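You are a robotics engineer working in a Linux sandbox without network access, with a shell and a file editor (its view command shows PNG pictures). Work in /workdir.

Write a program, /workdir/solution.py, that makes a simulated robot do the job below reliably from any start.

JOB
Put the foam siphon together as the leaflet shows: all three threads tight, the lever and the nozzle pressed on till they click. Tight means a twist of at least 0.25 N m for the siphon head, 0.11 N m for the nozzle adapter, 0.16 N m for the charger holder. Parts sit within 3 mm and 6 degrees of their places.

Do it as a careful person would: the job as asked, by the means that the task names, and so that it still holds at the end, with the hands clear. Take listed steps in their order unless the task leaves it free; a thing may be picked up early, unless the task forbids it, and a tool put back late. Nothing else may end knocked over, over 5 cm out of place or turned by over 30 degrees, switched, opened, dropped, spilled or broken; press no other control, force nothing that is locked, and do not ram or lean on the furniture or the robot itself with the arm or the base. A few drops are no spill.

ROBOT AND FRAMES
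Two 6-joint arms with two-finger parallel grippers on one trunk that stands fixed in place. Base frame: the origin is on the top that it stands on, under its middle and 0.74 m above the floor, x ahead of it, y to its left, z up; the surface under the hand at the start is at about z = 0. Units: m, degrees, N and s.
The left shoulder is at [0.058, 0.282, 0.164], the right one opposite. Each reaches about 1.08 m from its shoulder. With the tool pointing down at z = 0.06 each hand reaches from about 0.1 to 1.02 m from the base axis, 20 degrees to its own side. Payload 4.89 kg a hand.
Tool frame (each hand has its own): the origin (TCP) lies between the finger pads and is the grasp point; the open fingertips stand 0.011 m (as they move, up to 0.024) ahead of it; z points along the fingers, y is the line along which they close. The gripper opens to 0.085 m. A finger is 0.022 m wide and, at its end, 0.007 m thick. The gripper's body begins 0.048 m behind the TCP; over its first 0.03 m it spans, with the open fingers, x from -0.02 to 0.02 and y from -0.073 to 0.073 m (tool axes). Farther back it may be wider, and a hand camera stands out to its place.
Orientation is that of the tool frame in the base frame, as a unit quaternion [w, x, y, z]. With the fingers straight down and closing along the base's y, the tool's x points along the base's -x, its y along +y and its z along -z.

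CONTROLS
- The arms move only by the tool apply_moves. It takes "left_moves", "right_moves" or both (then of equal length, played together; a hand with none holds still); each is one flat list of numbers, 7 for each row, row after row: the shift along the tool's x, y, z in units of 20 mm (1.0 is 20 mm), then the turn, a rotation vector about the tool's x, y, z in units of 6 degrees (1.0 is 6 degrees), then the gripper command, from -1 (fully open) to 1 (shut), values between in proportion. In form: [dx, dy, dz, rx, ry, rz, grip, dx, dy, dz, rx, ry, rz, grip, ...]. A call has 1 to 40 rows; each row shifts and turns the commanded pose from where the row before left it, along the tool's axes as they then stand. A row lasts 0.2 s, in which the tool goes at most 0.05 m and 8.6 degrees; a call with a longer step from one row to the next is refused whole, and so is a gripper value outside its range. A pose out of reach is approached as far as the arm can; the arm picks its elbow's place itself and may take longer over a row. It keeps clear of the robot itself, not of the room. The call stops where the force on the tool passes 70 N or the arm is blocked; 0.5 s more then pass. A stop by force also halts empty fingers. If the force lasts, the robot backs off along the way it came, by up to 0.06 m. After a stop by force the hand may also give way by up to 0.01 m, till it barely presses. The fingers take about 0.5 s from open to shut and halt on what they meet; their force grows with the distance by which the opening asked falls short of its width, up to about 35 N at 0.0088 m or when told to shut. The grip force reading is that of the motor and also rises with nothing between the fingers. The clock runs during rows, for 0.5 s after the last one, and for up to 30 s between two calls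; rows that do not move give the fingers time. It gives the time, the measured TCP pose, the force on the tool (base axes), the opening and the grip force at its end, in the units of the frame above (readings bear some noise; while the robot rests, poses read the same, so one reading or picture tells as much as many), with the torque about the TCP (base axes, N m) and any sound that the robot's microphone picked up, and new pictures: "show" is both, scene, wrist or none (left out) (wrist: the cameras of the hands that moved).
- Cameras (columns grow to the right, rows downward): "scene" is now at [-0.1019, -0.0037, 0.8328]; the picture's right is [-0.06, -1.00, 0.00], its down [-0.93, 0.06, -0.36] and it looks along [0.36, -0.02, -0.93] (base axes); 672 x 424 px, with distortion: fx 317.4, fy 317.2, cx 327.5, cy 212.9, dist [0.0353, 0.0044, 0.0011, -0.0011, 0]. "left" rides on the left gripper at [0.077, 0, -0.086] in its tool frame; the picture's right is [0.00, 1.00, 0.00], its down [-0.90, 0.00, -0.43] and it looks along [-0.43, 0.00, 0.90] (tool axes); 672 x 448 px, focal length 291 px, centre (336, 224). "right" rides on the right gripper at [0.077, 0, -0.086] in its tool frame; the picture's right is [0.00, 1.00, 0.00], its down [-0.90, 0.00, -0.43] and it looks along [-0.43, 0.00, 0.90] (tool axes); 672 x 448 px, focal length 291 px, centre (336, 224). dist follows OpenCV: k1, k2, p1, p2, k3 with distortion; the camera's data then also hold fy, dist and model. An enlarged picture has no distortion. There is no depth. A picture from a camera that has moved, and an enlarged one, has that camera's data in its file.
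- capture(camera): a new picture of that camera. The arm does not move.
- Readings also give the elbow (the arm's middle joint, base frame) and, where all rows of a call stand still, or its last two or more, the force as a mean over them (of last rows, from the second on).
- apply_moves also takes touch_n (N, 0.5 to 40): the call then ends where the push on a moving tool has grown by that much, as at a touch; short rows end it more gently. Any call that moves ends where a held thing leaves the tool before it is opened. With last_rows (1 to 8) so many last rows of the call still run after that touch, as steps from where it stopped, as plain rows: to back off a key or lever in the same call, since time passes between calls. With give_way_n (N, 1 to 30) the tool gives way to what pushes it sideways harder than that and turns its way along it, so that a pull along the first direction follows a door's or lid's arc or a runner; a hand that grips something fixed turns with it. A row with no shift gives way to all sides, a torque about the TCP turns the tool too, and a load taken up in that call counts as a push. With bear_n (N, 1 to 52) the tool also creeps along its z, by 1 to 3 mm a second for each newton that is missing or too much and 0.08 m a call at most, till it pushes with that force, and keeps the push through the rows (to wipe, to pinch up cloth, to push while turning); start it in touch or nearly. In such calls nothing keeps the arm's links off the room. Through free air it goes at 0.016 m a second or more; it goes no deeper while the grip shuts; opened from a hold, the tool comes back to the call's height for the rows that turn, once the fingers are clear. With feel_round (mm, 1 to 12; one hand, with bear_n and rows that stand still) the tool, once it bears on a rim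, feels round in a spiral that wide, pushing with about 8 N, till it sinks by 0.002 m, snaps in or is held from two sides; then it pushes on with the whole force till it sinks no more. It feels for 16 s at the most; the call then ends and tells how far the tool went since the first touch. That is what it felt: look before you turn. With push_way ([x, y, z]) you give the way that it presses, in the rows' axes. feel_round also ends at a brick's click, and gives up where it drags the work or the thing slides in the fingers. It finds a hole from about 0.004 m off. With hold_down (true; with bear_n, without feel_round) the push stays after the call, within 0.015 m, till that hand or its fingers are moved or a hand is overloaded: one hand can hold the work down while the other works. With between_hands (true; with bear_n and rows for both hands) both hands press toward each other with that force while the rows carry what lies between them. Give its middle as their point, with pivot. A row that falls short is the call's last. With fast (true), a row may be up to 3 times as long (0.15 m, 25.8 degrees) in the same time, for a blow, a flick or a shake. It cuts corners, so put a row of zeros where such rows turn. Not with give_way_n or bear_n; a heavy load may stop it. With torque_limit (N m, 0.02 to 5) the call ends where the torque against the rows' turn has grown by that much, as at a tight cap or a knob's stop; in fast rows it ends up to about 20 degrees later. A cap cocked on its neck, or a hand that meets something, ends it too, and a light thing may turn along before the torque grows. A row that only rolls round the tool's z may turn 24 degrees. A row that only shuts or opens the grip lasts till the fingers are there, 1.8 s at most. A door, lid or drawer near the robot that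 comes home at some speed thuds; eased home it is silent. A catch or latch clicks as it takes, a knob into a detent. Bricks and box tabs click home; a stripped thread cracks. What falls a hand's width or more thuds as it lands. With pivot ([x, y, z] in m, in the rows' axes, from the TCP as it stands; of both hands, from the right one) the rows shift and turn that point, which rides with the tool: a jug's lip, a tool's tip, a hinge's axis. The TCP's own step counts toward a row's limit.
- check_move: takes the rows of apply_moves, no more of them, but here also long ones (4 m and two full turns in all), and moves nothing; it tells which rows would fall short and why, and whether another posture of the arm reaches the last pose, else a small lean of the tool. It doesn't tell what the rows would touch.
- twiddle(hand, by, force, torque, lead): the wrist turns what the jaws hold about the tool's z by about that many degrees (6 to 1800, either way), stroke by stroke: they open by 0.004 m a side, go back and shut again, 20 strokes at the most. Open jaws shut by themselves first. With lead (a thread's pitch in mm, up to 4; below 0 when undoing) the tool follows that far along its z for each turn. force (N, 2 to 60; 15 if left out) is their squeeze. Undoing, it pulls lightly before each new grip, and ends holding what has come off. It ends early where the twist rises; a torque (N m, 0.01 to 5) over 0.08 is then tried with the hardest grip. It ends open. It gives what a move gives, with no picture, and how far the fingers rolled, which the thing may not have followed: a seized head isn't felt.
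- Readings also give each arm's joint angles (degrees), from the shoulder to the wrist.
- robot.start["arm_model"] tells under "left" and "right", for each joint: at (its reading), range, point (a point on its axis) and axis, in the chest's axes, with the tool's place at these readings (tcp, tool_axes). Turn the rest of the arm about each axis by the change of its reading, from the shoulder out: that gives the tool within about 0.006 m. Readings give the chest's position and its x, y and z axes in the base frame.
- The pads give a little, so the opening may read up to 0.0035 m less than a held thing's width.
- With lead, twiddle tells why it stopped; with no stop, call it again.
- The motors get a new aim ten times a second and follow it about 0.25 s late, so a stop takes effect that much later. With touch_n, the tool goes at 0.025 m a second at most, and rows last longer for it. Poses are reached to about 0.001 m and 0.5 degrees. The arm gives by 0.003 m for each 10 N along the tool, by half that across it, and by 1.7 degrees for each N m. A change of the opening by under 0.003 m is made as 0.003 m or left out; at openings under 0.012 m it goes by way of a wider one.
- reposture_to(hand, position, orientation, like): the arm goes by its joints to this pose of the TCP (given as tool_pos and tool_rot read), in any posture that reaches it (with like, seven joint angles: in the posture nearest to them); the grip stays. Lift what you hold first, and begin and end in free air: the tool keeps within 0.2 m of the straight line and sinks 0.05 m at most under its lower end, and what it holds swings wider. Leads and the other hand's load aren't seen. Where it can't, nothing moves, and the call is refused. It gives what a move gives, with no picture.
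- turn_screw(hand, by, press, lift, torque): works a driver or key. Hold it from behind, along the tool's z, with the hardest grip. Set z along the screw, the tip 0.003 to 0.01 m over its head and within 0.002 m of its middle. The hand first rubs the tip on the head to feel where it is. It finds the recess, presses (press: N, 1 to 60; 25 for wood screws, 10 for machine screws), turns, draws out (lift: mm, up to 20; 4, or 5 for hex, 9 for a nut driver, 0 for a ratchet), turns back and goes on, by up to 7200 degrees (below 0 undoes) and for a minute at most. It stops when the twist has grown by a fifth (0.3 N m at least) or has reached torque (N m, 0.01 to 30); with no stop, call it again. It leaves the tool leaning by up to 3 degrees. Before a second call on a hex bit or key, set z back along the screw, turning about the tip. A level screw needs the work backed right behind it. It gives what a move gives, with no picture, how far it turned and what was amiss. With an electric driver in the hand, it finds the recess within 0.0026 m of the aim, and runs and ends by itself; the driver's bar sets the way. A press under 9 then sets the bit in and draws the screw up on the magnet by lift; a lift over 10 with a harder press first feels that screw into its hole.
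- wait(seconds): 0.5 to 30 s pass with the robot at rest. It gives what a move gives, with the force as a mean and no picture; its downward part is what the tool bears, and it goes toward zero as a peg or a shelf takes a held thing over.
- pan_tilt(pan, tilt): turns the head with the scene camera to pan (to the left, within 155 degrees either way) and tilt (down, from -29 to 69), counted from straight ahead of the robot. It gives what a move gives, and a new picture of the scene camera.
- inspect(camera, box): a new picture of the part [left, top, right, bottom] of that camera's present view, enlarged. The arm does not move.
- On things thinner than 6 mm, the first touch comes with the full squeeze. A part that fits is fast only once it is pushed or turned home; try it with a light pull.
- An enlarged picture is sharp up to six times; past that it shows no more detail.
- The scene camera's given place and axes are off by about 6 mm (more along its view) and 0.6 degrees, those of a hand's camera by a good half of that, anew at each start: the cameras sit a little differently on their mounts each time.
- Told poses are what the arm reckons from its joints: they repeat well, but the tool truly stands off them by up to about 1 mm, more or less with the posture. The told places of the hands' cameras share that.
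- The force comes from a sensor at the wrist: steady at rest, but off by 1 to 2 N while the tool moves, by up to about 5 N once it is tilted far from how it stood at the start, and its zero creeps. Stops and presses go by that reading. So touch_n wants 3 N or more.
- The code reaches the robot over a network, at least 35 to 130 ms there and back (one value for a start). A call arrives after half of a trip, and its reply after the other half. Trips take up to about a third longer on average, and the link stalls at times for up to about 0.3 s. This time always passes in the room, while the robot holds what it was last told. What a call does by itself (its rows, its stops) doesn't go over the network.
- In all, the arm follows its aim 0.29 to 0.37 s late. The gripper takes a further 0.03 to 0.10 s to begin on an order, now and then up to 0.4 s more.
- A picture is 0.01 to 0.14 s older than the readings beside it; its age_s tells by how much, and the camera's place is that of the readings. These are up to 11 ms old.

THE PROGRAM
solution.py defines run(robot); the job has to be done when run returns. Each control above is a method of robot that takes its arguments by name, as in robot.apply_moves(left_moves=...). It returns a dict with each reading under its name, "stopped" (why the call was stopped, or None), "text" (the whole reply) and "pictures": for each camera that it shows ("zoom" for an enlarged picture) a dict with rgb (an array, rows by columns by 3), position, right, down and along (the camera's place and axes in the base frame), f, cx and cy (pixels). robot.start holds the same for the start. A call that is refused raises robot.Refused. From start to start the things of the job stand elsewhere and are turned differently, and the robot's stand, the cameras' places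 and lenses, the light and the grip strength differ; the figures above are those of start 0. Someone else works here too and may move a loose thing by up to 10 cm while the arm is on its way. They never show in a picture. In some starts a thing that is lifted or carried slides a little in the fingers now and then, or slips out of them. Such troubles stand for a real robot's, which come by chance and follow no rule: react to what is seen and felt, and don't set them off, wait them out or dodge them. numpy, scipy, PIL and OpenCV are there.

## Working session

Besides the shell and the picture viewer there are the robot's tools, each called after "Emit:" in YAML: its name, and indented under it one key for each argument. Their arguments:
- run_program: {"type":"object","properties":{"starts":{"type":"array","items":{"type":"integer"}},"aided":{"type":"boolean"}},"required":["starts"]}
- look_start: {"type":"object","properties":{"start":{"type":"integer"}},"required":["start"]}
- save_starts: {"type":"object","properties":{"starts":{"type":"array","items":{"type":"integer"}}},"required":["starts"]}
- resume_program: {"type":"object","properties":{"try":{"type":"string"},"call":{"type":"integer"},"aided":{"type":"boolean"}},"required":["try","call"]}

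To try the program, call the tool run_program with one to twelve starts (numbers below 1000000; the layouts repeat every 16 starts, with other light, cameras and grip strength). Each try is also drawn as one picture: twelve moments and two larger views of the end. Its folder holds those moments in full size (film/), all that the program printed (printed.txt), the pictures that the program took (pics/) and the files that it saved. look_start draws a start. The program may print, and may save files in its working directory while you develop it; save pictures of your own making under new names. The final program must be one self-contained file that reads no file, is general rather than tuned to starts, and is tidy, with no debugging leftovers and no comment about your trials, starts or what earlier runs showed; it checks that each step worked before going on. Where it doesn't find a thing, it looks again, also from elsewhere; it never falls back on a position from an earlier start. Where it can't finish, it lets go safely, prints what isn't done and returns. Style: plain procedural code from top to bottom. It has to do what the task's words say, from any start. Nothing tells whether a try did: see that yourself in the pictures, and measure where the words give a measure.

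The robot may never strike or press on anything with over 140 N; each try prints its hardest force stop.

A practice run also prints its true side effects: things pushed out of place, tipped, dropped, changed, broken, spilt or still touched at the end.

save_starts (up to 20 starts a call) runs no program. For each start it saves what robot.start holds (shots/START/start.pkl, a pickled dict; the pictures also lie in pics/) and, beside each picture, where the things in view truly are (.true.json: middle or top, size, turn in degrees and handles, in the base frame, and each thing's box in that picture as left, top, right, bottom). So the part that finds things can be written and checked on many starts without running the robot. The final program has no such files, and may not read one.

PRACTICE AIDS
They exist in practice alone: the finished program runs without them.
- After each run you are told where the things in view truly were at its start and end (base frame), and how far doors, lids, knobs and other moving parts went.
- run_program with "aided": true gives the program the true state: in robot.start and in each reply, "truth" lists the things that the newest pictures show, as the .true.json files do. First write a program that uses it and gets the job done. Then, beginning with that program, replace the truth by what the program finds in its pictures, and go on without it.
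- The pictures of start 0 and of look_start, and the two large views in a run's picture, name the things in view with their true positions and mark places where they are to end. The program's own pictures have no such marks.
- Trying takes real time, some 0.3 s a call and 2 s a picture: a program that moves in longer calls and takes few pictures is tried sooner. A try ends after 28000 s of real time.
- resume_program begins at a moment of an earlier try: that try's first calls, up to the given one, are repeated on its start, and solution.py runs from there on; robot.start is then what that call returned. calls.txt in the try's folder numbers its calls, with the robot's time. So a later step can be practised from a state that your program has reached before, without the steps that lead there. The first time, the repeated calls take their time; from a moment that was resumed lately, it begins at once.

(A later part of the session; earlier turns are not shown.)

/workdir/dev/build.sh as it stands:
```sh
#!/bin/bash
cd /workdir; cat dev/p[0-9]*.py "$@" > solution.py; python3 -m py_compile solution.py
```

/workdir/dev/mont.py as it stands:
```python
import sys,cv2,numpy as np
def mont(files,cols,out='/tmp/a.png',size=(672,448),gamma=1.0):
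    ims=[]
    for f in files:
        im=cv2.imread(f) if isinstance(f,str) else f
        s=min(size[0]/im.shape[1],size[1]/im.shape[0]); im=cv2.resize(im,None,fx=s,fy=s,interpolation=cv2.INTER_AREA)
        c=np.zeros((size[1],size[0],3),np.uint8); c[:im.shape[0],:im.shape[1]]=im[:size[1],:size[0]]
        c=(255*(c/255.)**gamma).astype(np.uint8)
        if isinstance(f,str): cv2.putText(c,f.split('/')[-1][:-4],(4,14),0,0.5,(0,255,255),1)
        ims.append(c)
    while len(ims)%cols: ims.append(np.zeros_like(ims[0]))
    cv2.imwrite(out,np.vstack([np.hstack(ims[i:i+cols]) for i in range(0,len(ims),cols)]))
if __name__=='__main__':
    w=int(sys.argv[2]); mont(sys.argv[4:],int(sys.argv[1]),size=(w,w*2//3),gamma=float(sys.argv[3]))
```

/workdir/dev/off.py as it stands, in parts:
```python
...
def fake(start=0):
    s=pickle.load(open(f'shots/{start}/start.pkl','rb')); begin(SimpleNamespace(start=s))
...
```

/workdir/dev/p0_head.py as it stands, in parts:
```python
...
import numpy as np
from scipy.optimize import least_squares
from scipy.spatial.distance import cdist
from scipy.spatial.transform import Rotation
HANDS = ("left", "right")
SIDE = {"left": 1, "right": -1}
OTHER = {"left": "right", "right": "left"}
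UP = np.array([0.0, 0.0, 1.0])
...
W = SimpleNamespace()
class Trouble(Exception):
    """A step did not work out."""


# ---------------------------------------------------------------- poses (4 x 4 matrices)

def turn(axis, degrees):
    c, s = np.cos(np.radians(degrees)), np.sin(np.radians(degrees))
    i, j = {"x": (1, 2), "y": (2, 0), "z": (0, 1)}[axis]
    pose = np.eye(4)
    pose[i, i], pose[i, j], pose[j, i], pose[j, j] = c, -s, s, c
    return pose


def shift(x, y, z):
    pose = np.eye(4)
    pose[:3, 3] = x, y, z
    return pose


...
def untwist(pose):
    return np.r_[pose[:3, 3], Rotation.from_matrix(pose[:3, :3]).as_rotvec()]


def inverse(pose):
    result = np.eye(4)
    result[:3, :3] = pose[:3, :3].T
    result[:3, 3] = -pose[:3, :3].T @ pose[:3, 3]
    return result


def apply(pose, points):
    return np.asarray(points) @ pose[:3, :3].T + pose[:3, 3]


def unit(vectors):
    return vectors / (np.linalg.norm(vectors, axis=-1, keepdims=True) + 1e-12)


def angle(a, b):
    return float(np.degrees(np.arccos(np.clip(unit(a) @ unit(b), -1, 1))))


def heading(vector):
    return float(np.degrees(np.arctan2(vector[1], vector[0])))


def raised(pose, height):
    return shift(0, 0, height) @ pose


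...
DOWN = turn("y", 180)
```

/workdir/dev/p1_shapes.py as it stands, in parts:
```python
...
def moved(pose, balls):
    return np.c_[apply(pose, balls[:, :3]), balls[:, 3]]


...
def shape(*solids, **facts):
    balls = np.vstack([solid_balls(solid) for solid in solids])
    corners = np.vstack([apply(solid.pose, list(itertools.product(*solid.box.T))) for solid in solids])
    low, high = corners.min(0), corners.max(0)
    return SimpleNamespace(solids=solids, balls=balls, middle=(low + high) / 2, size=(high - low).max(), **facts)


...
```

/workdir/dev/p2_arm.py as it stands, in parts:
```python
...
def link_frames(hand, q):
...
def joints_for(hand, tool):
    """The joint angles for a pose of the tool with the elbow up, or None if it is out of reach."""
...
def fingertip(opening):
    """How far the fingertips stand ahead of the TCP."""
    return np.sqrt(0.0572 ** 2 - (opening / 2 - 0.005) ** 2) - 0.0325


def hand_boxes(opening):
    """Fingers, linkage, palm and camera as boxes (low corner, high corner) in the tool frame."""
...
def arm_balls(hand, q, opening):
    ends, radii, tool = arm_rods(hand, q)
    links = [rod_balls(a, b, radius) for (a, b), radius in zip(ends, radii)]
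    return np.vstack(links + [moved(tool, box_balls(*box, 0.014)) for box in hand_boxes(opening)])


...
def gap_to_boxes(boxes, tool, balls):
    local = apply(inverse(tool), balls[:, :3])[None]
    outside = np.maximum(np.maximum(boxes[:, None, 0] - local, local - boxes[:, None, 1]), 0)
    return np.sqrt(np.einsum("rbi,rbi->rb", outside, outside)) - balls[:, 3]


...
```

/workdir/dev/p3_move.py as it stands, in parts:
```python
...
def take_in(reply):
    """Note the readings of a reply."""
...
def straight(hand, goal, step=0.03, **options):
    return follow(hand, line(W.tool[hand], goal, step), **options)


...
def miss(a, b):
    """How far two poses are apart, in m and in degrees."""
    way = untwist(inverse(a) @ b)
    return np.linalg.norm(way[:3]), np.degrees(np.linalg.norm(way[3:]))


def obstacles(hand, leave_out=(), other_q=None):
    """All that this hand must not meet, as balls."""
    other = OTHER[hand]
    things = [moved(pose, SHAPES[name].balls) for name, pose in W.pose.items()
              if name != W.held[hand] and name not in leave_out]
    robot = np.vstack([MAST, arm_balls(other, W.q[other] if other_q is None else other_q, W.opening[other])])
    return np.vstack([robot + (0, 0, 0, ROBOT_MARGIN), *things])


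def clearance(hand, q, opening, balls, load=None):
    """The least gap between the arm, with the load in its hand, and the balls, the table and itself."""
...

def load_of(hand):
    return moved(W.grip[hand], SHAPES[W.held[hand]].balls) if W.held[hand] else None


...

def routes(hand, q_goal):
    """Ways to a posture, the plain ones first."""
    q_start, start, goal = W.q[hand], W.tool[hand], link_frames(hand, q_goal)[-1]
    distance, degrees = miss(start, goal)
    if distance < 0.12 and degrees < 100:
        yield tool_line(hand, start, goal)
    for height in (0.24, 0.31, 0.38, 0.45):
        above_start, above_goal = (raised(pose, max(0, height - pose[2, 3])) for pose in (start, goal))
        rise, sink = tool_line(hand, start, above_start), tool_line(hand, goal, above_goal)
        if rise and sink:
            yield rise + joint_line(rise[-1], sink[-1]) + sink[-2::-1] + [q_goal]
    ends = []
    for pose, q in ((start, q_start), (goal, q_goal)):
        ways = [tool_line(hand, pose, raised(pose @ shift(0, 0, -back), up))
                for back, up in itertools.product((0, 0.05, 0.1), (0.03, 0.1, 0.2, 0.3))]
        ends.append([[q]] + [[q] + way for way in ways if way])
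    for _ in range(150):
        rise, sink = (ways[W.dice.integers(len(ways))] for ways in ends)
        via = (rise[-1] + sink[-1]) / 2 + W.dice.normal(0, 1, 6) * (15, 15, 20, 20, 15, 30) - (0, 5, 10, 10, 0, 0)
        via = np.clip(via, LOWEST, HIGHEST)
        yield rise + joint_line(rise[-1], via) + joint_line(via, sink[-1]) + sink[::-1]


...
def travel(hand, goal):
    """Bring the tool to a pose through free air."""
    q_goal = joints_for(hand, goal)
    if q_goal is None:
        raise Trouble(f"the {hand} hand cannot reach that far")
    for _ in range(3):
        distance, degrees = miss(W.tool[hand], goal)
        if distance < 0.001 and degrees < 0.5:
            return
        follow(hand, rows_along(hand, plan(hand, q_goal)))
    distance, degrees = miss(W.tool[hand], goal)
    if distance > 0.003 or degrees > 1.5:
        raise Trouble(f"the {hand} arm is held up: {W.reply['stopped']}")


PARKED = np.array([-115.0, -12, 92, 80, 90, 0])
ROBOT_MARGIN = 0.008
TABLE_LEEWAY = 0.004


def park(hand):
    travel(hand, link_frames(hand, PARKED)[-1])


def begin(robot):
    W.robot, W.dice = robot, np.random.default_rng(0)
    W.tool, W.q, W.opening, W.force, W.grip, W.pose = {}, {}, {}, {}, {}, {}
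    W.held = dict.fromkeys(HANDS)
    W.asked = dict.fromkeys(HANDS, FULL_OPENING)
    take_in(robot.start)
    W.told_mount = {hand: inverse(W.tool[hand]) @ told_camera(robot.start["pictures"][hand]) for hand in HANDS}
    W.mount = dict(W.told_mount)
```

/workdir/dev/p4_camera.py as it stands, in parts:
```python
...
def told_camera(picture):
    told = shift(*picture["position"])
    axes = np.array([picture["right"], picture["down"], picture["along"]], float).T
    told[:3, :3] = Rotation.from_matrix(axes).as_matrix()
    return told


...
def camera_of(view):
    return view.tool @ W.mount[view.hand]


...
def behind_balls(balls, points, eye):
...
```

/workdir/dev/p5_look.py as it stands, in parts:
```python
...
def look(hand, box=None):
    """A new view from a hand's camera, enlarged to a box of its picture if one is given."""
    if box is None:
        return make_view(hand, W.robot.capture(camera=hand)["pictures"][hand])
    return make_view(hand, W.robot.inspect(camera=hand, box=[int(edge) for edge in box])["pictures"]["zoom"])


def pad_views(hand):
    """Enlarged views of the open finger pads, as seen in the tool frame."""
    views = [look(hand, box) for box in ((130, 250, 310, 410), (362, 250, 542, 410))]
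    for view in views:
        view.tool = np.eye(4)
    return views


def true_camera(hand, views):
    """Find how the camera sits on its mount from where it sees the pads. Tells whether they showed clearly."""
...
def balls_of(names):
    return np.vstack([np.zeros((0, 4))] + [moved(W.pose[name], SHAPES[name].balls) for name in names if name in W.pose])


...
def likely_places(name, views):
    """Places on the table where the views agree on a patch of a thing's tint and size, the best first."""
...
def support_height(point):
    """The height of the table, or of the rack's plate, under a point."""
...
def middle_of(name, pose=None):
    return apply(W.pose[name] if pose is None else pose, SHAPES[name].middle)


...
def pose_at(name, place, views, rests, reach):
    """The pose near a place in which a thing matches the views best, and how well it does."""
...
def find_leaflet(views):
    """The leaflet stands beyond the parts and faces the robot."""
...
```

```bash
cd /workdir; cat > dev/p6_find.py <<'E'


# ---------------------------------------------------------------- finding things

# Where the left hand looks over the table from (x, y, yaw, pitch); the right hand mirrors it.
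LOOKOUTS = ((0.33, 0.10, 0, 0), (0.36, -0.10, -90, 0), (0.30, -0.30, -90, 0), (0.20, -0.12, -180, 0),
            (0.22, -0.20, -135, -20), (0.36, 0.06, -180, 0))


def lookouts(hand):
    """Bring a hand to each of its lookouts in turn, with the other arm out of the way."""
    park(OTHER[hand])
    for x, y, yaw, pitch in LOOKOUTS:
        pose = shift(x, SIDE[hand] * y, travel_height()) @ turn("z", SIDE[hand] * yaw) @ turn("y", -pitch) @ DOWN
        if attempt(travel, hand, pose):
            yield pose


def candidates(name, views, rests):
    """Poses that a thing may have by these views, the likeliest first."""
    reach = 0.024 if name in ("gasket", "bottle") else 0.016 if name in PARTS else 0.04
    found = []
    for place in likely_places(name, views)[:4]:
        pose, merit = pose_at(name, place[:3], views, rests, reach)
        if pose is not None:
            found.append((merit + 0.5 * place[3], pose))
        if merit > 0.6:
            break
    return [pose for _, pose in sorted(found, key=lambda result: -result[0])]


def survey():
    """Set both cameras true and find all that stands on the table."""
    for hand in HANDS:
        straight(hand, raised(W.tool[hand], max(0.01, 0.36 - W.tool[hand][2, 3])))
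    park("left" if W.tool["left"][1, 3] + W.tool["right"][1, 3] > 0 else "right")
    views = []
    for hand in HANDS:
        own, pads = [], []
        for _ in lookouts(hand):
            own.append(look(hand))
            pads += pad_views(hand) if len(own) in (2, 4) else []
        true_camera(hand, pads)
        W.table_colour[hand] = np.median([view.rgb[:270:4, ::4] for view in own], (0, 1, 2)).astype(np.float32)
        views += own
    W.pose["leaflet"], _ = find_leaflet(views)
    for name in ("blue rack", "black rack", "white rack", "bottle", "gasket", "nozzle", "charger", "holder", "head",
                 "sieve", "lever", "valve", "adapter"):
        for pose in candidates(name, views, SHAPES[name].rests[:3 if name == "lever" else 1])[:1]:
            W.pose[name] = pose
            if name == "blue rack":
                W.pose["soda gun"] = shift(*pose[:3, 3]) @ turn("z", -90)


def zoom(hand, balls, margin):
    """An enlarged view of these balls and a margin round them, once the arm has come to rest."""
    take_in(W.robot.wait(seconds=0.5))
    lens = W.robot.start["pictures"][hand]
    local = apply(inverse(W.tool[hand] @ W.mount[hand]), balls[:, :3])
    pixels = (lens["cx"], lens["cy"]) + lens["f"] * local[:, :2] / local[:, 2:]
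    widths = lens["f"] * (balls[:, 3:] + margin) / local[:, 2:]
    frame = np.array(lens["rgb"].shape[1::-1])
    low, high = np.clip((pixels - widths).min(0), 0, frame), np.clip((pixels + widths).max(0), 0, frame)
    half = frame * np.clip(((high - low) / frame).max(), 1 / 6, 1) / 2
    middle = np.clip((low + high) / 2, half, frame - half)
    return look(hand, (*(middle - half), *(middle + half)))


def by_effort(hand, poses):
    """The poses that an arm reaches, the nearest to its posture first."""
    postures = [(joints_for(hand, pose), pose) for pose in poses]
    efforts = [(np.abs(q - W.q[hand]) @ (1, 1, 1, 1, 1, 0.4), pose) for q, pose in postures if q is not None]
    return [pose for _, pose in sorted(efforts, key=lambda item: item[0])]


def view_from(hand, target, distance, tilts, earlier=(), apart=45):
    """Bring a camera to where it sees the target's balls freely, and from another side than in the earlier views."""
    point = target[:, :3].mean(0)
    aim = apply(W.mount[hand], distance * unit(np.array([0, -0.16, 1])))
    balls, load = obstacles(hand), load_of(hand)
    blockers = balls[(cdist(balls[:, :3], target[:, :3]) - target[:, 3]).min(1) > 0.001]
    poses = by_effort(hand, [shift(*point) @ turn("z", yaw) @ turn("x", roll) @ turn("y", -tilt) @ DOWN @ shift(*-aim)
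                             for yaw in range(0, 360, 20) for roll in (0, 25, -25) for tilt in tilts])
    for most_hidden, least_apart in ((0.02, apart), (0.25, 0.6 * apart), (0.5, 0.4 * apart)):
        for pose in poses:
            eye = (pose @ W.mount[hand])[:3, 3]
            if (all(angle(eye - point, camera_of(view)[:3, 3] - point) >= least_apart for view in earlier)
                    and behind_balls(blockers, target[:, :3], eye).mean() < most_hidden
                    and room(hand, pose, W.opening[hand], balls, load) > 0.015 and attempt(travel, hand, pose)):
                return
    raise Trouble(f"the {hand} hand finds no place to look from")


def close_views(hand, target, margin, tilts=(0, 15, 30), count=2):
    """Enlarged views of the target's balls from different sides."""
    views = []
    for _ in range(count):
        view_from(hand, target, 0.17, tilts, views)
        views.append(zoom(hand, target, margin))
    return views
E
python3 - <<'E'
import re
p='/workdir/dev/p3_move.py'; s=open(p).read()
s=s.replace('''    robot = np.vstack([MAST, arm_balls(other, W.q[other] if other_q is None else other_q, W.opening[other])])
    return np.vstack([robot + (0, 0, 0, ROBOT_MARGIN), *things])
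''','''    arm = arm_balls(other, W.q[other] if other_q is None else other_q, W.opening[other])
    arm[:, 3] += np.where(arm[:, 3] > 0.03, ARM_MARGIN, ROBOT_MARGIN)
    return np.vstack([MAST + (0, 0, 0, ROBOT_MARGIN), arm, *things])
''')
s=s.replace('''    things = [moved(pose, SHAPES[name].balls) for name, pose in W.pose.items()
              if name != W.held[hand] and name not in leave_out]''','''    things = [moved(raised(pose, -TABLE_LEEWAY * name.endswith("rack")), SHAPES[name].balls)
              for name, pose in W.pose.items() if name != W.held[hand] and name not in leave_out]''')
s=s.replace('''def load_of(hand):''','''def room(hand, tool, opening, balls, load=None):
    """The clearance at a pose of the tool; far below zero if it is out of reach."""
    q = joints_for(hand, tool)
    return -1.0 if q is None else clearance(hand, q, opening, balls, load)


def load_of(hand):''')
s=s.replace("for height in (0.24, 0.31, 0.38, 0.45):","for height in travel_height() + np.array([0, 0.06, 0.12, 0.18]):")
s=s.replace('''def routes(hand, q_goal):''','''def travel_height():
    """A height for the TCP at which a hand and its load pass over the siphon, wherever that stands."""
    return max(0.27, balls_of(W.built)[:, 2].max(initial=0) + 0.085)


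def routes(hand, q_goal):''')
s=s.replace('''    q_goal = joints_for(hand, goal)
    if q_goal is None:
        raise Trouble(f"the {hand} hand cannot reach that far")
    for _ in range(3):
        distance, degrees = miss(W.tool[hand], goal)
        if distance < 0.001 and degrees < 0.5:
            return
''','''    q_goal = joints_for(hand, goal)
    if room(hand, goal, W.opening[hand], obstacles(hand), load_of(hand)) < -0.002:
        raise Trouble(f"the {hand} hand has no room there")
    for _ in range(3):
        distance, degrees = miss(W.tool[hand], goal)
        if distance < 0.002 and degrees < 1:
            return
''')
s=s.replace("ROBOT_MARGIN = 0.008\n","ROBOT_MARGIN = 0.008\nARM_MARGIN = 0.024\n")
s=s.replace("W.tool, W.q, W.opening, W.force, W.grip, W.pose = {}, {}, {}, {}, {}, {}","W.tool, W.q, W.opening, W.force, W.grip, W.pose, W.table_colour, W.built = {}, {}, {}, {}, {}, {}, {}, []")
open(p,'w').write(s)
p='/workdir/dev/p0_head.py'; s=open(p).read()
s=s.replace('from scipy.optimize import least_squares\n','')
s=s.replace('''    """A step did not work out."""
''','''    """A step did not work out."""


def attempt(step, *arguments):
    """Try a step and tell whether it worked."""
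    try:
        step(*arguments)
    except Trouble as trouble:
        print(f"{step.__name__}: {trouble}")
        return False
    return True
''')
open(p,'w').write(s)
E
cat > dev/dbg.py <<'E'


# ---- development harness
import pickle, time, os, traceback
np.set_printoptions(precision=4, suppress=True, linewidth=160)
NAMES={'bottle':'siphon bottle','sieve':'infusion sieve','gasket':'head gasket','head':'siphon head','valve':'piston valve','adapter':'nozzle adapter','charger':'gas charger','holder':'charger holder','nozzle':'foam nozzle','lever':'siphon lever','black rack':'sieve rack','white rack':'charger rack','blue rack':'valve rack','leaflet':'siphon leaflet'}
D=SimpleNamespace(n=0,truth={},views=[],t0=time.time(),verbose=False)
class Proxy:
    def __init__(s,r): s.r=r; s.start=r.start; s.Refused=r.Refused
    def __getattr__(s,k):
        f=getattr(s.r,k)
        def g(**a):
            D.n+=1; r=f(**a)
            for t in r.get('truth',[]) or []: D.truth[t['name']]=dict(t,call=D.n)
            return r
        return g
def mm(p): return (untwist(p)*[1e3,1e3,1e3,57.3,57.3,57.3]).round(2)
def tr(n):
    t=D.truth.get(NAMES[n])
    return f"{n}:-" if t is None else f"{n}@{t['call']}: {np.array(t['centre'])*1000} z{np.array(t['foot_top_z'])*1000} yaw{t['yaw']} tilt{t['tilt']}"
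def me(n): return f"{(middle_of(n)*1000).round(1)} z0={W.pose[n][2,3]*1000:.1f} yaw{heading(W.pose[n][:3,0]):.1f} tilt{angle(W.pose[n][:3,2],UP):.1f}"
def extra(r=None):
    r=r or W.reply
    return ' | '.join(l for l in r['text'].split('\n') if not l.startswith(('left_','right_','chest','head pan','clock')))[:600]
def st(h,tag=''):
    r=W.reply; print(f"[{D.n}] {tag} {h} p={(W.tool[h][:3,3]*1000).round(1)} F={r[h+'_contact_force']} M={r[h+'_moment']} o={r[h+'_opening']*1000:.1f} g={r[h+'_gripper_force']} {r['stopped'] or ''} {extra()}")
def save(tag):
    take_in(W.robot.wait(seconds=0.5))
    pickle.dump((D.n,D.truth,{k:v for k,v in vars(W).items() if k not in('robot','reply')}),open(f'state_{tag}.pkl','wb')); print('saved',tag,'call',D.n,'clock',W.reply['clock'],'real',round(time.time()-D.t0))
def restore(robot,path):
    D.n,D.truth,w=pickle.load(open(path,'rb')); vars(W).update(w); W.robot=Proxy(robot); take_in(robot.start)
E
python3 - <<'E'
p='/workdir/dev/p6_find.py'; s=open(p).read()
s=s.replace('''    lens = W.robot.start["pictures"][hand]
''','''    lens = W.lens[hand]
''')
open(p,'w').write(s)
p='/workdir/dev/p3_move.py'; s=open(p).read()
s=s.replace('''    W.told_mount = {hand: inverse(W.tool[hand]) @ told_camera(robot.start["pictures"][hand]) for hand in HANDS}''','''    W.lens = robot.start["pictures"]
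    W.told_mount = {hand: inverse(W.tool[hand]) @ told_camera(W.lens[hand]) for hand in HANDS}''')
open(p,'w').write(s)
E
cat > dev/t1.py <<'E'
def run(robot):
    begin(Proxy(robot)); print(os.getcwd(), os.path.exists('/workdir/dev/cache/layout0.pkl'))
    survey()
    for n in PARTS: print(tr(n), me(n))
    save('survey')
    h='right'
    for d in ((0,0,0.03),(0.03,0,0),(0.001,0,0),(0,0.0003,0)):
        goal=W.tool[h]@shift(*d)
        straight(h,goal); out=[mm(inverse(goal)@W.tool[h])]
        for i in range(3): take_in(W.robot.wait(seconds=0.5)); out.append(mm(inverse(goal)@W.tool[h]))
        print(d,*out)
E
dev/build.sh dev/dbg.py dev/t1.py; cat /tmp/h0.log /tmp/h1.log; ls dev/cache
```

```text
layout0.pkl
layout1.pkl
layout10.pkl
layout11.pkl
layout12.pkl
layout2.pkl
layout3.pkl
layout4.pkl
layout8.pkl
layout9.pkl
```

Emit:
run_program:
  starts: [0]
  aided: true

```text
start 0: the program ran to its end; ended at 106 s after 52 calls; force stops 0; side effects: none; picture: runs/010_start0/film.png
truly, at the start (base frame, m): siphon bottle middle [0.295, 0.043, 0.073], turned -170.0 degrees; infusion sieve middle [0.38, 0.203, 0.018], turned -84.0 degrees; head gasket middle [0.24, 0.15, 0.023], turned 90.0 degrees; piston valve middle [0.178, 0.19, 0.012], turned 179.0 degrees; gas charger middle [0.144, -0.162, 0.033], turned 38.0 degrees; siphon head middle [0.087, 0.148, 0.028], turned 38.0 degrees; nozzle adapter middle [0.205, -0.216, 0.011], turned 28.0 degrees; siphon lever middle [0.406, 0.116, 0.008], turned -36.0 degrees; charger holder middle [0.161, 0.053, 0.015], turned -117.0 degrees; foam nozzle middle [0.111, -0.018, 0.008], turned 63.0 degrees; siphon leaflet middle [0.587, 0.032, 0.133], turned -90.0 degrees; gun valve middle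 [0.347, -0.401, 0.029], turned 90.0 degrees
truly, at the end (base frame, m): siphon bottle middle [0.295, 0.043, 0.073], turned -170.0 degrees; infusion sieve middle [0.38, 0.203, 0.018], turned -84.0 degrees; head gasket middle [0.24, 0.15, 0.023], turned 90.0 degrees; piston valve middle [0.178, 0.19, 0.012], turned 179.0 degrees; gas charger middle [0.144, -0.162, 0.033], turned 38.0 degrees; siphon head middle [0.087, 0.148, 0.028], turned 38.0 degrees; nozzle adapter middle [0.205, -0.216, 0.011], turned 28.0 degrees; siphon lever middle [0.406, 0.116, 0.008], turned -36.0 degrees; charger holder middle [0.161, 0.053, 0.015], turned -117.0 degrees; foam nozzle middle [0.111, -0.018, 0.008], turned 63.0 degrees; charger rack middle [0.32, -0.138, 0.019], turned -123.0 degrees; siphon leaflet middle [0.587, 0.032, 0.133], turned -90.0 degrees; sieve rack middle [0.28, 0.195, 0.017], turned -90.0 degrees; gun valve middle [0.347, -0.401, 0.029], turned 90.0 degrees; gun valve middle [0.302, -0.401, 0.029], turned 90.0 degrees; gun valve middle [0.257, -0.401, 0.029], turned 90.0 degrees
/workdir/runs/010_start0 True
travel: the left hand has no room there
travel: the right hand has no room there
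bottle@35: [295.  43.  73.] z[  0. 146.] yaw-170.0 tilt0 [294.9  43.2  73.4] z0=0.4 yaw-5.5 tilt0.1
sieve@35: [380. 203.  18.] z[ 0. 36.] yaw-84.0 tilt0 [380.  202.4  18.3] z0=0.3 yaw-0.1 tilt0.4
gasket@35: [240. 150.  23.] z[20. 25.] yaw90.0 tilt0 [240.4 149.6  23.1] z0=20.6 yaw-5.0 tilt2.7
head@35: [ 87. 148.  28.] z[ 0. 56.] yaw38.0 tilt0 [ 86.7 147.4  27.5] z0=-0.5 yaw38.9 tilt0.7
valve@35: [178. 190.  12.] z[ 0. 24.] yaw179.0 tilt0 [178.4 189.6  11.7] z0=-0.2 yaw0.1 tilt3.7
adapter@35: [ 205. -216.   11.] z[-3. 24.] yaw28.0 tilt90 [ 204.1 -217.5    8.4] z0=8.3 yaw27.2 tilt89.6
lever@35: [406. 116.   8.] z[ 0. 16.] yaw-36.0 tilt90 [406.7 115.6   6.9] z0=7.0 yaw-17.1 tilt90.4
charger@35: [ 144. -162.   33.] z[ 0. 65.] yaw38.0 tilt0 [ 144.3 -162.5   31.6] z0=-0.9 yaw3.5 tilt0.4
holder@35: [161.  53.  15.] z[ 0. 30.] yaw-117.0 tilt90 [160.8  52.6  14.2] z0=13.4 yaw59.0 tilt88.5
nozzle@35: [111. -18.   8.] z[ 0. 16.] yaw63.0 tilt90 [111.5 -18.6   8. ] z0=8.0 yaw152.6 tilt89.9
saved survey call 36 clock 87.6 real 72
(0, 0, 0.03) [-0.24 -0.16  0.    0.    0.    0.  ] [-0.24 -0.16  0.    0.    0.    0.  ] [-0.24 -0.16  0.    0.    0.    0.  ] [-0.24 -0.16  0.    0.    0.    0.  ]
(0.03, 0, 0) [-0.3  -0.14 -0.36  0.    0.    0.  ] [-0.4  -0.14 -0.36  0.    0.    0.  ] [-0.4  -0.14 -0.36  0.    0.    0.  ] [-0.4  -0.14 -0.36  0.    0.    0.  ]
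(0.001, 0, 0) [ 0.2  0.1 -0.2  0.   0.   0. ] [ 0.2  0.1 -0.2  0.   0.   0. ] [ 0.2  0.1 -0.2  0.   0.   0. ] [ 0.2  0.1 -0.3  0.   0.   0. ]
(0, 0.0003, 0) [ 0.  -0.3  0.1  0.   0.   0. ] [ 0.  -0.3  0.   0.   0.   0. ] [ 0.  -0.3  0.1  0.   0.   0. ] [ 0.  -0.3  0.1  0.   0.   0. ]
```

```bash
cd /workdir; cat >> dev/off.py <<'E'
def layout(k):
    fake(k); W.pose,W.mount,W.table_colour,t=pickle.load(open(f'dev/cache/layout{k}.pkl','rb'))
    W.q={h:PARKED.copy() for h in HANDS}; W.tool={h:link_frames(h,PARKED)[-1] for h in HANDS}
    return t
E
cat > /tmp/a.py <<'E'
exec(open('dev/off.py').read())
layout(0); W.pose={}
print(W.tool['left'][:3,3])
for P in (PARKED,np.array([-115.,-5,85,80,90,0]),np.array([-130.,-12,92,80,90,0]),np.array([-130.,-5,100,95,90,0])):
  B=obstacles('left',other_q=P); print(P,link_frames('left',P)[-1][:3,3],[round(room('left',shift(x,y,z)@turn('z',yaw)@turn('y',-p)@DOWN,.085,B),3) for x,y,yaw,p in LOOKOUTS for z in (.27,.33)])
E
python3 /tmp/a.py; ls dev/cache | wc -l
```

```text
[0.0134 0.8371 0.4058]
[-115.  -12.   92.   80.   90.    0.] [0.0134 0.8371 0.4058] [np.float64(0.123), np.float64(0.123), np.float64(0.085), np.float64(0.085), np.float64(0.003), np.float64(-0.006), np.float64(0.121), np.float64(0.115), np.float64(-0.014), np.float64(-0.033), np.float64(0.124), np.float64(0.124)]
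[-115.   -5.   85.   80.   90.    0.] [-0.0083  0.8836  0.4135] [np.float64(0.123), np.float64(0.123), np.float64(0.085), np.float64(0.085), np.float64(0.054), np.float64(0.045), np.float64(0.125), np.float64(0.125), np.float64(0.034), np.float64(0.018), np.float64(0.124), np.float64(0.124)]
[-130.  -12.   92.   80.   90.    0.] [-0.093   0.8108  0.4058] [np.float64(0.123), np.float64(0.123), np.float64(0.085), np.float64(0.085), np.float64(0.038), np.float64(0.03), np.float64(0.125), np.float64(0.125), np.float64(-0.004), np.float64(-0.021), np.float64(0.124), np.float64(0.124)]
[-130.   -5.  100.   95.   90.    0.] [-0.1288  0.8535  0.3112] [np.float64(0.123), np.float64(0.123), np.float64(0.085), np.float64(0.085), np.float64(0.085), np.float64(0.081), np.float64(0.125), np.float64(0.125), np.float64(0.042), np.float64(0.026), np.float64(0.124), np.float64(0.124)]
16
```

```bash
cd /workdir; sed -i 's/PARKED = np.array(\[-115.0, -12, 92, 80, 90, 0\])/PARKED = np.array([-115.0, -2, 90, 88, 90, 0])/' dev/p3_move.py
cat > dev/p7_grasp.py <<'E'


# ---------------------------------------------------------------- picking up and handing over

def pinch(frame, width, past, flat=False):
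    """A place for the fingers: they close on a width (mm) along the frame's y and reach this far past its origin."""
    return SimpleNamespace(frame=frame, width=width / 1000, past=past / 1000, spins=range(0, 360, 180 if flat else 15))


def round_pinch(height, width, past):
    return pinch(shift(0, 0, height / 1000), width, past)


# A part is put in by its first pinch, from above. From any other, it is handed over to the one before.
PINCHES = {
    "bottle": [round_pinch(139, 45, 7)],
    "sieve": [round_pinch(33, 30, 5), round_pinch(6, 32, 8)],
    "gasket": [round_pinch(2.5, 44.2, 2)],
    "head": [round_pinch(24, 58, 14), round_pinch(0, 58, 5)],
    "valve": [round_pinch(20, 12.2, 4.5), round_pinch(1, 7, 4)],
    "adapter": [round_pinch(20, 20.8, 6), round_pinch(3, 20.8, 7)],
    "lever": [pinch(shift(0, -0.005, 0.01) @ turn("z", 90), 16, 6, True),
              pinch(SHAPES["lever"].solids[1].pose @ shift(0, -0.034, 0) @ turn("y", 90) @ turn("z", 90), 4.2, 6.5, True),
              pinch(shift(0, 0, 0.008) @ turn("z", 90), 16, 5, True)],
    "charger": [round_pinch(50, 17.8, 10), round_pinch(24, 17.8, 7)],
    "holder": [round_pinch(50, 30, 10), round_pinch(20, 30, 10)],
    "nozzle": [round_pinch(26, 15.6, 8), round_pinch(4, 15.6, 6)]}
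FINGER_ROOM = 0.014
BACK = shift(0, 0, -0.055)


def grasps(name, level):
    """The poses of the tool, in a part's frame, for one of its pinches."""
    place = PINCHES[name][level]
    return [place.frame @ turn("z", spin) @ turn("y", lean) @ DOWN @ shift(0, 0, place.past - fingertip(place.width))
            for lean in (range(-180, 180, 15) if level else (0, 15, -15, 30, -30)) for spin in place.spins]


def hand_edges(opening):
    """Points along the edges of a hand's boxes, as balls."""
    shares = np.array([np.roll((share, a, b), k) for share in np.linspace(0, 1, 8)
                       for a, b, k in itertools.product((0, 1), (0, 1), range(3))])
    boxes = hand_boxes(opening)
    points = (boxes[:, :1] + shares * (boxes[:, 1:] - boxes[:, :1])).reshape(-1, 3)
    return np.c_[points, np.zeros(len(points))]


def next_grasps(name, level, grasp):
    """How the other hand can take over a part that is held by a grasp at this level, the roomiest ways first."""
    giving, taking = (PINCHES[name][k].width + FINGER_ROOM for k in (level, level - 1))
    held = np.vstack([moved(grasp, hand_edges(giving)), SHAPES[name].balls - (0, 0, 0, 0.001)])
    boxes, found = hand_boxes(taking), []
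    for other in grasps(name, level - 1):
        spread = angle(grasp[:3, 2], other[:3, 2])
        if 55 < spread < 140:
            gap = min(gap_to_boxes(boxes, other, held).min(),
                      gap_to_boxes(boxes, other @ shift(0, 0, -0.015), held).min())
            lean = min(angle(other[:3, 2], side * PINCHES[name][level - 1].frame[:3, 2]) for side in (1, -1))
            found += [(min(gap, 0.005) - 0.0001 * lean, other)] if gap > 0.002 else []
    return [other for _, other in sorted(found, key=lambda item: -item[0])]


def above_support(tool, width):
    """The pose drawn back along the fingers, if need be, till their tips clear the table or the rack."""
    tips = apply(tool, list(itertools.product((-0.011, 0.011), (-width / 2 - 0.007, width / 2 + 0.007), [fingertip(width)])))
    lacking = max(support_height(tip) + 0.0015 - tip[2] for tip in tips)
    return tool @ shift(0, 0, max(lacking, 0) / tool[2, 2])


def ways_to_pick(name, hands):
    """Hand, level and grasp for each way to pick a part up as it lies, the best first."""
    pose, ways = W.pose[name], []
    balls = {hand: obstacles(hand, other_q=PARKED) for hand in hands}
    for level, place in enumerate(PINCHES[name]):
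        for grasp in grasps(name, level):
            tool = pose @ grasp
            lean = angle(tool[:3, 2], -UP)
            if lean > 48 or abs(tool[2, 1]) > (0.4 if level == 0 else 0.13):
                continue
            tool = above_support(tool, place.width)
            drawn_back = miss(tool, pose @ grasp)[0]
            for hand in hands if drawn_back < place.past + 0.0002 * lean - 0.0005 else ():
                gap = min(room(hand, tool @ way, place.width + FINGER_ROOM, balls[hand]) for way in (np.eye(4), BACK))
                q = joints_for(hand, tool)
                if gap > 0.001:
                    cost = 50 * level + lean + 3000 * drawn_back - 8000 * min(gap, 0.005) + 0.03 * abs(q[5]) + 0.1 * abs(q[2] - 95)
                    ways.append((cost, hand, level, inverse(pose) @ tool))
        if ways and level == 0:
            break
    for _, hand, level, grasp in sorted(ways, key=lambda way: way[0]):
        if level == 0 or next_grasps(name, level, grasp):
            yield hand, level, grasp


def joined(poses):
    """One shape made of several parts at these poses."""
    return shape(*[SimpleNamespace(**{**vars(solid), "pose": pose @ solid.pose})
                   for name, pose in poses.items() for solid in SHAPES[name].solids])


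def ways_to_meet(giver, grasp, opening):
    """Poses for the giver's tool at which the other hand can take its load by this grasp, the lowest first."""
    taker, name = OTHER[giver], W.held[giver]
    giving = inverse(W.grip[giver])
    frame = shift(*SHAPES[name].middle)
    frame[:3, 1], frame[:3, 2] = unit(giving[:3, 2] - grasp[:3, 2]), -unit(giving[:3, 2] + grasp[:3, 2])
    frame[:3, 0] = np.cross(frame[:3, 1], frame[:3, 2])
    for height in np.linspace(0.1, 0.34, 400):
        x, y, yaw, lean, tip = W.dice.uniform(-1, 1, 5) * (0.1, 0.15, 50, 35, 15) + (0.33, 0, 90 + 90 * SIDE[giver], 0, 0)
        pose = shift(x, y, height) @ turn("z", yaw) @ turn("y", lean) @ turn("x", tip) @ inverse(frame)
        tools = {giver: pose @ giving, taker: pose @ grasp}
        q = {hand: [joints_for(hand, tools[hand] @ way) for way in (np.eye(4), BACK)] for hand in HANDS}
        if all(a is not None and b is not None and np.abs(a - b).max() < 20 for a, b in q.values()):
            if all(clearance(hand, q[hand][1], opening, obstacles(hand, [name], q[OTHER[hand]][0])) > 0.012
                   and clearance(hand, q[hand][0], opening, obstacles(hand, [name], PARKED)) > 0.02 for hand in HANDS):
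                yield tools[giver]
E
cat > /tmp/a.py <<'E'
exec(open('dev/off.py').read())
for k in map(int,sys.argv[1:]):
    layout(k); out=[]; t0=time.time()
    for n in PARTS[1:]:
        ways=list(itertools.islice(ways_to_pick(n,HANDS),6))
        if not ways: out.append(n+' NONE'); continue
        h,l,g=ways[0]; T=W.pose[n]@g
        s=f"{n[:3]} {h[0]}{l} lean{angle(T[:3,2],-UP):.0f} gap{room(h,T,PINCHES[n][l].width+FINGER_ROOM,obstacles(h))*1000:.0f}"
        while l:
            W.held[h]=n; W.grip[h]=inverse(g); N=next_grasps(n,l,g); m=None
            for i,g2 in enumerate(N[:6]):
                m=next(ways_to_meet(h,g2,PINCHES[n][l-1].width+FINGER_ROOM),None)
                if m is not None: break
            W.held[h]=None
            s+=f" [{len(N)} #{i} v{angle(g[:3,2],g2[:3,2]):.0f} z{m[2,3]:.2f}]" if m is not None else f" [{len(N)} NOMEET]"
            if m is None: break
            h,l,g=OTHER[h],l-1,g2
        out.append(s); del W.pose[n]
    print(k,round(time.time()-t0),'; '.join(out),flush=True)
E
export OMP_NUM_THREADS=1; python3 /tmp/a.py 0 1 2 3 4 5 6 7 > /tmp/o1 2>&1 & python3 /tmp/a.py 8 9 10 11 12 13 14 15 > /tmp/o2 2>&1; wait; cat /tmp/o1 /tmp/o2
```

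```text
0 13 sieve NONE; gas r0 lean2 gap7; hea r0 lean1 gap6; val r0 lean4 gap7; ada l1 lean6 gap6 [30 NOMEET]; lev r1 lean1 gap5 [8 #2 v90 z0.11]; cha l0 lean0 gap7; hol r1 lean2 gap6 [111 #0 v90 z0.11]; nozzle NONE
1 11 sieve NONE; gas r0 lean2 gap7; hea l0 lean14 gap6; val r0 lean4 gap7; adapter NONE; lev l2 lean7 gap4 [22 NOMEET]; cha r0 lean0 gap6; hol r1 lean7 gap5 [111 #0 v90 z0.11]; noz l1 lean2 gap6 [58 #2 v90 z0.13]
2 11 sieve NONE; gas r0 lean3 gap7; hea r0 lean0 gap6; val l0 lean5 gap7; adapter NONE; lev r1 lean1 gap5 [8 #2 v90 z0.11]; cha r0 lean0 gap7; hol l1 lean34 gap2 [110 #0 v120 z0.16]; noz l1 lean1 gap6 [54 NOMEET]
3 18 sieve NONE; gas r0 lean3 gap7; hea r0 lean1 gap6; val l0 lean24 gap5; ada l1 lean6 gap6 [26 NOMEET]; lev l1 lean16 gap5 [6 NOMEET]; cha r0 lean1 gap7; hol r1 lean3 gap6 [120 #0 v90 z0.10]; noz r1 lean4 gap5 [54 #5 v90 z0.11]
4 12 sieve NONE; gas r0 lean5 gap7; hea r0 lean1 gap6; val l0 lean17 gap7; ada l1 lean9 gap6 [6 NOMEET]; lev l1 lean3 gap5 [8 #2 v90 z0.11]; cha l0 lean0 gap7; holder NONE; noz l1 lean2 gap6 [54 #2 v90 z0.10]
5 12 sieve NONE; gas r0 lean4 gap7; hea r0 lean0 gap6; val r0 lean4 gap7; ada l1 lean6 gap7 [26 NOMEET]; lev l1 lean16 gap3 [4 NOMEET]; cha l0 lean1 gap7; hol l1 lean5 gap6 [120 #0 v90 z0.11]; noz l0 lean43 gap5
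6 13 sieve NONE; gas r0 lean3 gap7; hea r0 lean16 gap6; val r0 lean4 gap7; ada l1 lean6 gap6 [26 NOMEET]; lev l1 lean2 gap5 [8 #2 v90 z0.12]; cha l0 lean14 gap7; hol r1 lean1 gap6 [120 #0 v90 z0.11]; noz r1 lean8 gap6 [16 #2 v90 z0.10]
7 12 sieve NONE; gas r0 lean3 gap7; hea r0 lean6 gap6; val r0 lean5 gap7; ada l1 lean1 gap7 [26 NOMEET]; lev r1 lean3 gap5 [8 #2 v90 z0.11]; cha r0 lean1 gap7; hol l1 lean7 gap6 [111 #0 v90 z0.11]; nozzle NONE
8 8 sieve NONE; gas r0 lean1 gap7; hea r0 lean1 gap6; val r0 lean3 gap7; adapter NONE; lev l1 lean1 gap5 [8 #2 v90 z0.11]; cha r0 lean0 gap7; hol l1 lean11 gap6 [23 #0 v75 z0.10]; nozzle NONE
9 15 sieve NONE; gas r0 lean3 gap7; hea l0 lean1 gap6; val r0 lean7 gap7; ada l1 lean7 gap6 [30 NOMEET]; lev l1 lean1 gap5 [8 #2 v90 z0.11]; cha l0 lean1 gap7; hol r1 lean4 gap6 [111 #0 v90 z0.11]; noz l1 lean0 gap6 [54 NOMEET]
10 22 sieve NONE; gas r0 lean3 gap7; hea r0 lean2 gap6; val l0 lean4 gap7; ada r1 lean8 gap4 [30 NOMEET]; lev r1 lean3 gap6 [8 #2 v90 z0.11]; cha r0 lean1 gap7; hol r1 lean1 gap4 [111 #0 v90 z0.10]; noz r1 lean9 gap6 [64 #4 v90 z0.12]
11 17 sieve NONE; gas r0 lean3 gap7; hea l0 lean1 gap5; val r0 lean2 gap7; adapter NONE; lev r1 lean14 gap2 [4 NOMEET]; cha l0 lean1 gap7; hol l1 lean5 gap6 [120 #0 v90 z0.11]; noz r1 lean7 gap5 [54 #4 v90 z0.10]
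12 12 sieve NONE; gas r0 lean4 gap7; hea r0 lean0 gap6; val r0 lean4 gap7; ada l1 lean5 gap7 [26 NOMEET]; lever NONE; cha r0 lean0 gap7; hol r1 lean0 gap7 [120 #0 v90 z0.11]; noz l1 lean2 gap6 [54 #5 v90 z0.10]
13 17 sieve NONE; gas r0 lean3 gap7; hea l0 lean1 gap6; val r0 lean5 gap7; ada r1 lean5 gap7 [26 NOMEET]; lever NONE; cha l0 lean1 gap7; hol l1 lean31 gap1 [110 #0 v120 z0.10]; noz r1 lean1 gap6 [54 #2 v90 z0.10]
14 10 sieve NONE; gas r0 lean3 gap7; hea r0 lean0 gap6; val r0 lean2 gap7; ada l1 lean14 gap3 [54 #0 v105 z0.12]; lev l1 lean1 gap6 [8 #2 v90 z0.11]; cha r0 lean0 gap7; hol l1 lean7 gap7 [120 #0 v90 z0.10]; noz l1 lean6 gap6 [54 NOMEET]
15 9 sieve NONE; gas r0 lean3 gap7; hea r0 lean0 gap6; val r0 lean2 gap7; ada l1 lean5 gap7 [26 NOMEET]; lever NONE; cha l0 lean0 gap7; holder NONE; nozzle NONE
```

```bash
cd /workdir; cat > /tmp/a.py <<'E'
exec(open('dev/off.py').read())
from collections import Counter
layout(0); n='adapter'
h,l,g=next(ways_to_pick(n,HANDS)); W.held[h]=n; W.grip[h]=inverse(g); N=next_grasps(n,l,g)
print(g.round(3))
for g2 in N[:26:3]:
    giver,taker=h,OTHER[h]; giving=g; grasp=g2; opening=.035
    frame = shift(*SHAPES[n].middle)
    frame[:3, 1], frame[:3, 2] = unit(giving[:3, 2] - grasp[:3, 2]), -unit(giving[:3, 2] + grasp[:3, 2])
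    frame[:3, 0] = np.cross(frame[:3, 1], frame[:3, 2]); C=Counter(); G=[]
    for height in np.linspace(0.1, 0.34, 100):
        x, y, yaw, lean, tip = W.dice.uniform(-1, 1, 5) * (0.1, 0.15, 50, 35, 15) + (0.33, 0, 90 + 90 * SIDE[giver], 0, 0)
        pose = shift(x, y, height) @ turn("z", yaw) @ turn("y", lean) @ turn("x", tip) @ inverse(frame)
        tools = {giver: pose @ giving, taker: pose @ grasp}
        q = {hand: [joints_for(hand, tools[hand] @ way) for way in (np.eye(4), BACK)] for hand in HANDS}
        bad=[hand for hand in HANDS if q[hand][0] is None or q[hand][1] is None]
        if bad: C[str(bad)]+=1; continue
        G.append([clearance(hand, q[hand][1], opening, obstacles(hand, [n], q[OTHER[hand]][0])) for hand in HANDS]+[clearance(hand, q[hand][0], opening, obstacles(hand, [n], PARKED)) for hand in HANDS])
    print(g2[:3,0].round(2),g2[:3,2].round(2),C,np.max(G,0).round(3),np.median(G,0).round(3))
E
python3 /tmp/a.py
```

```text
[[-0.     0.966  0.259 -0.005]
 [-0.     0.259 -0.966  0.018]
 [-1.    -0.     0.     0.003]
 [ 0.     0.     0.     1.   ]]
[-0.97 -0.26 -0.  ] [ 0.  0. -1.] Counter({"['left']": 7, "['right']": 1}) [0.007 0.051 0.151 0.166] [0.007 0.051 0.067 0.091]
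[0.93 0.25 0.26] [ 0.25  0.07 -0.97] Counter({"['right']": 18, "['left']": 4, "['left', 'right']": 2}) [0.004 0.045 0.15  0.158] [0.004 0.045 0.061 0.066]
[ 0.84  0.48 -0.26] [-0.22 -0.13 -0.97] Counter({"['right']": 20, "['left']": 6, "['left', 'right']": 1}) [0.007 0.045 0.155 0.153] [0.007 0.045 0.066 0.09 ]
[ 0.97 -0.    0.26] [ 0.26 -0.   -0.97] Counter({"['right']": 21, "['left']": 4}) [0.007 0.045 0.144 0.185] [0.007 0.045 0.071 0.082]
[-0.87  0.   -0.5 ] [ 0.5   0.   -0.87] Counter({"['right']": 5, "['left']": 3}) [0.007 0.034 0.155 0.164] [0.007 0.034 0.069 0.082]
[-0.68 -0.68  0.26] [-0.18 -0.18 -0.97] Counter({"['right']": 10, "['left']": 5}) [0.003 0.042 0.155 0.149] [0.003 0.042 0.068 0.103]
[0.84 0.48 0.26] [ 0.22  0.13 -0.97] Counter({"['right']": 19, "['left']": 3, "['left', 'right']": 1}) [0.004 0.045 0.149 0.166] [0.004 0.045 0.065 0.087]
[ 0.97 -0.   -0.26] [-0.26  0.   -0.97] Counter({"['right']": 26, "['left']": 5}) [0.004 0.045 0.149 0.178] [0.004 0.045 0.059 0.069]
[-0.84 -0.22  0.5 ] [-0.48 -0.13 -0.87] Counter({"['left']": 11, "['right']": 2}) [0.001 0.035 0.146 0.166] [0.001 0.035 0.057 0.09 ]
```

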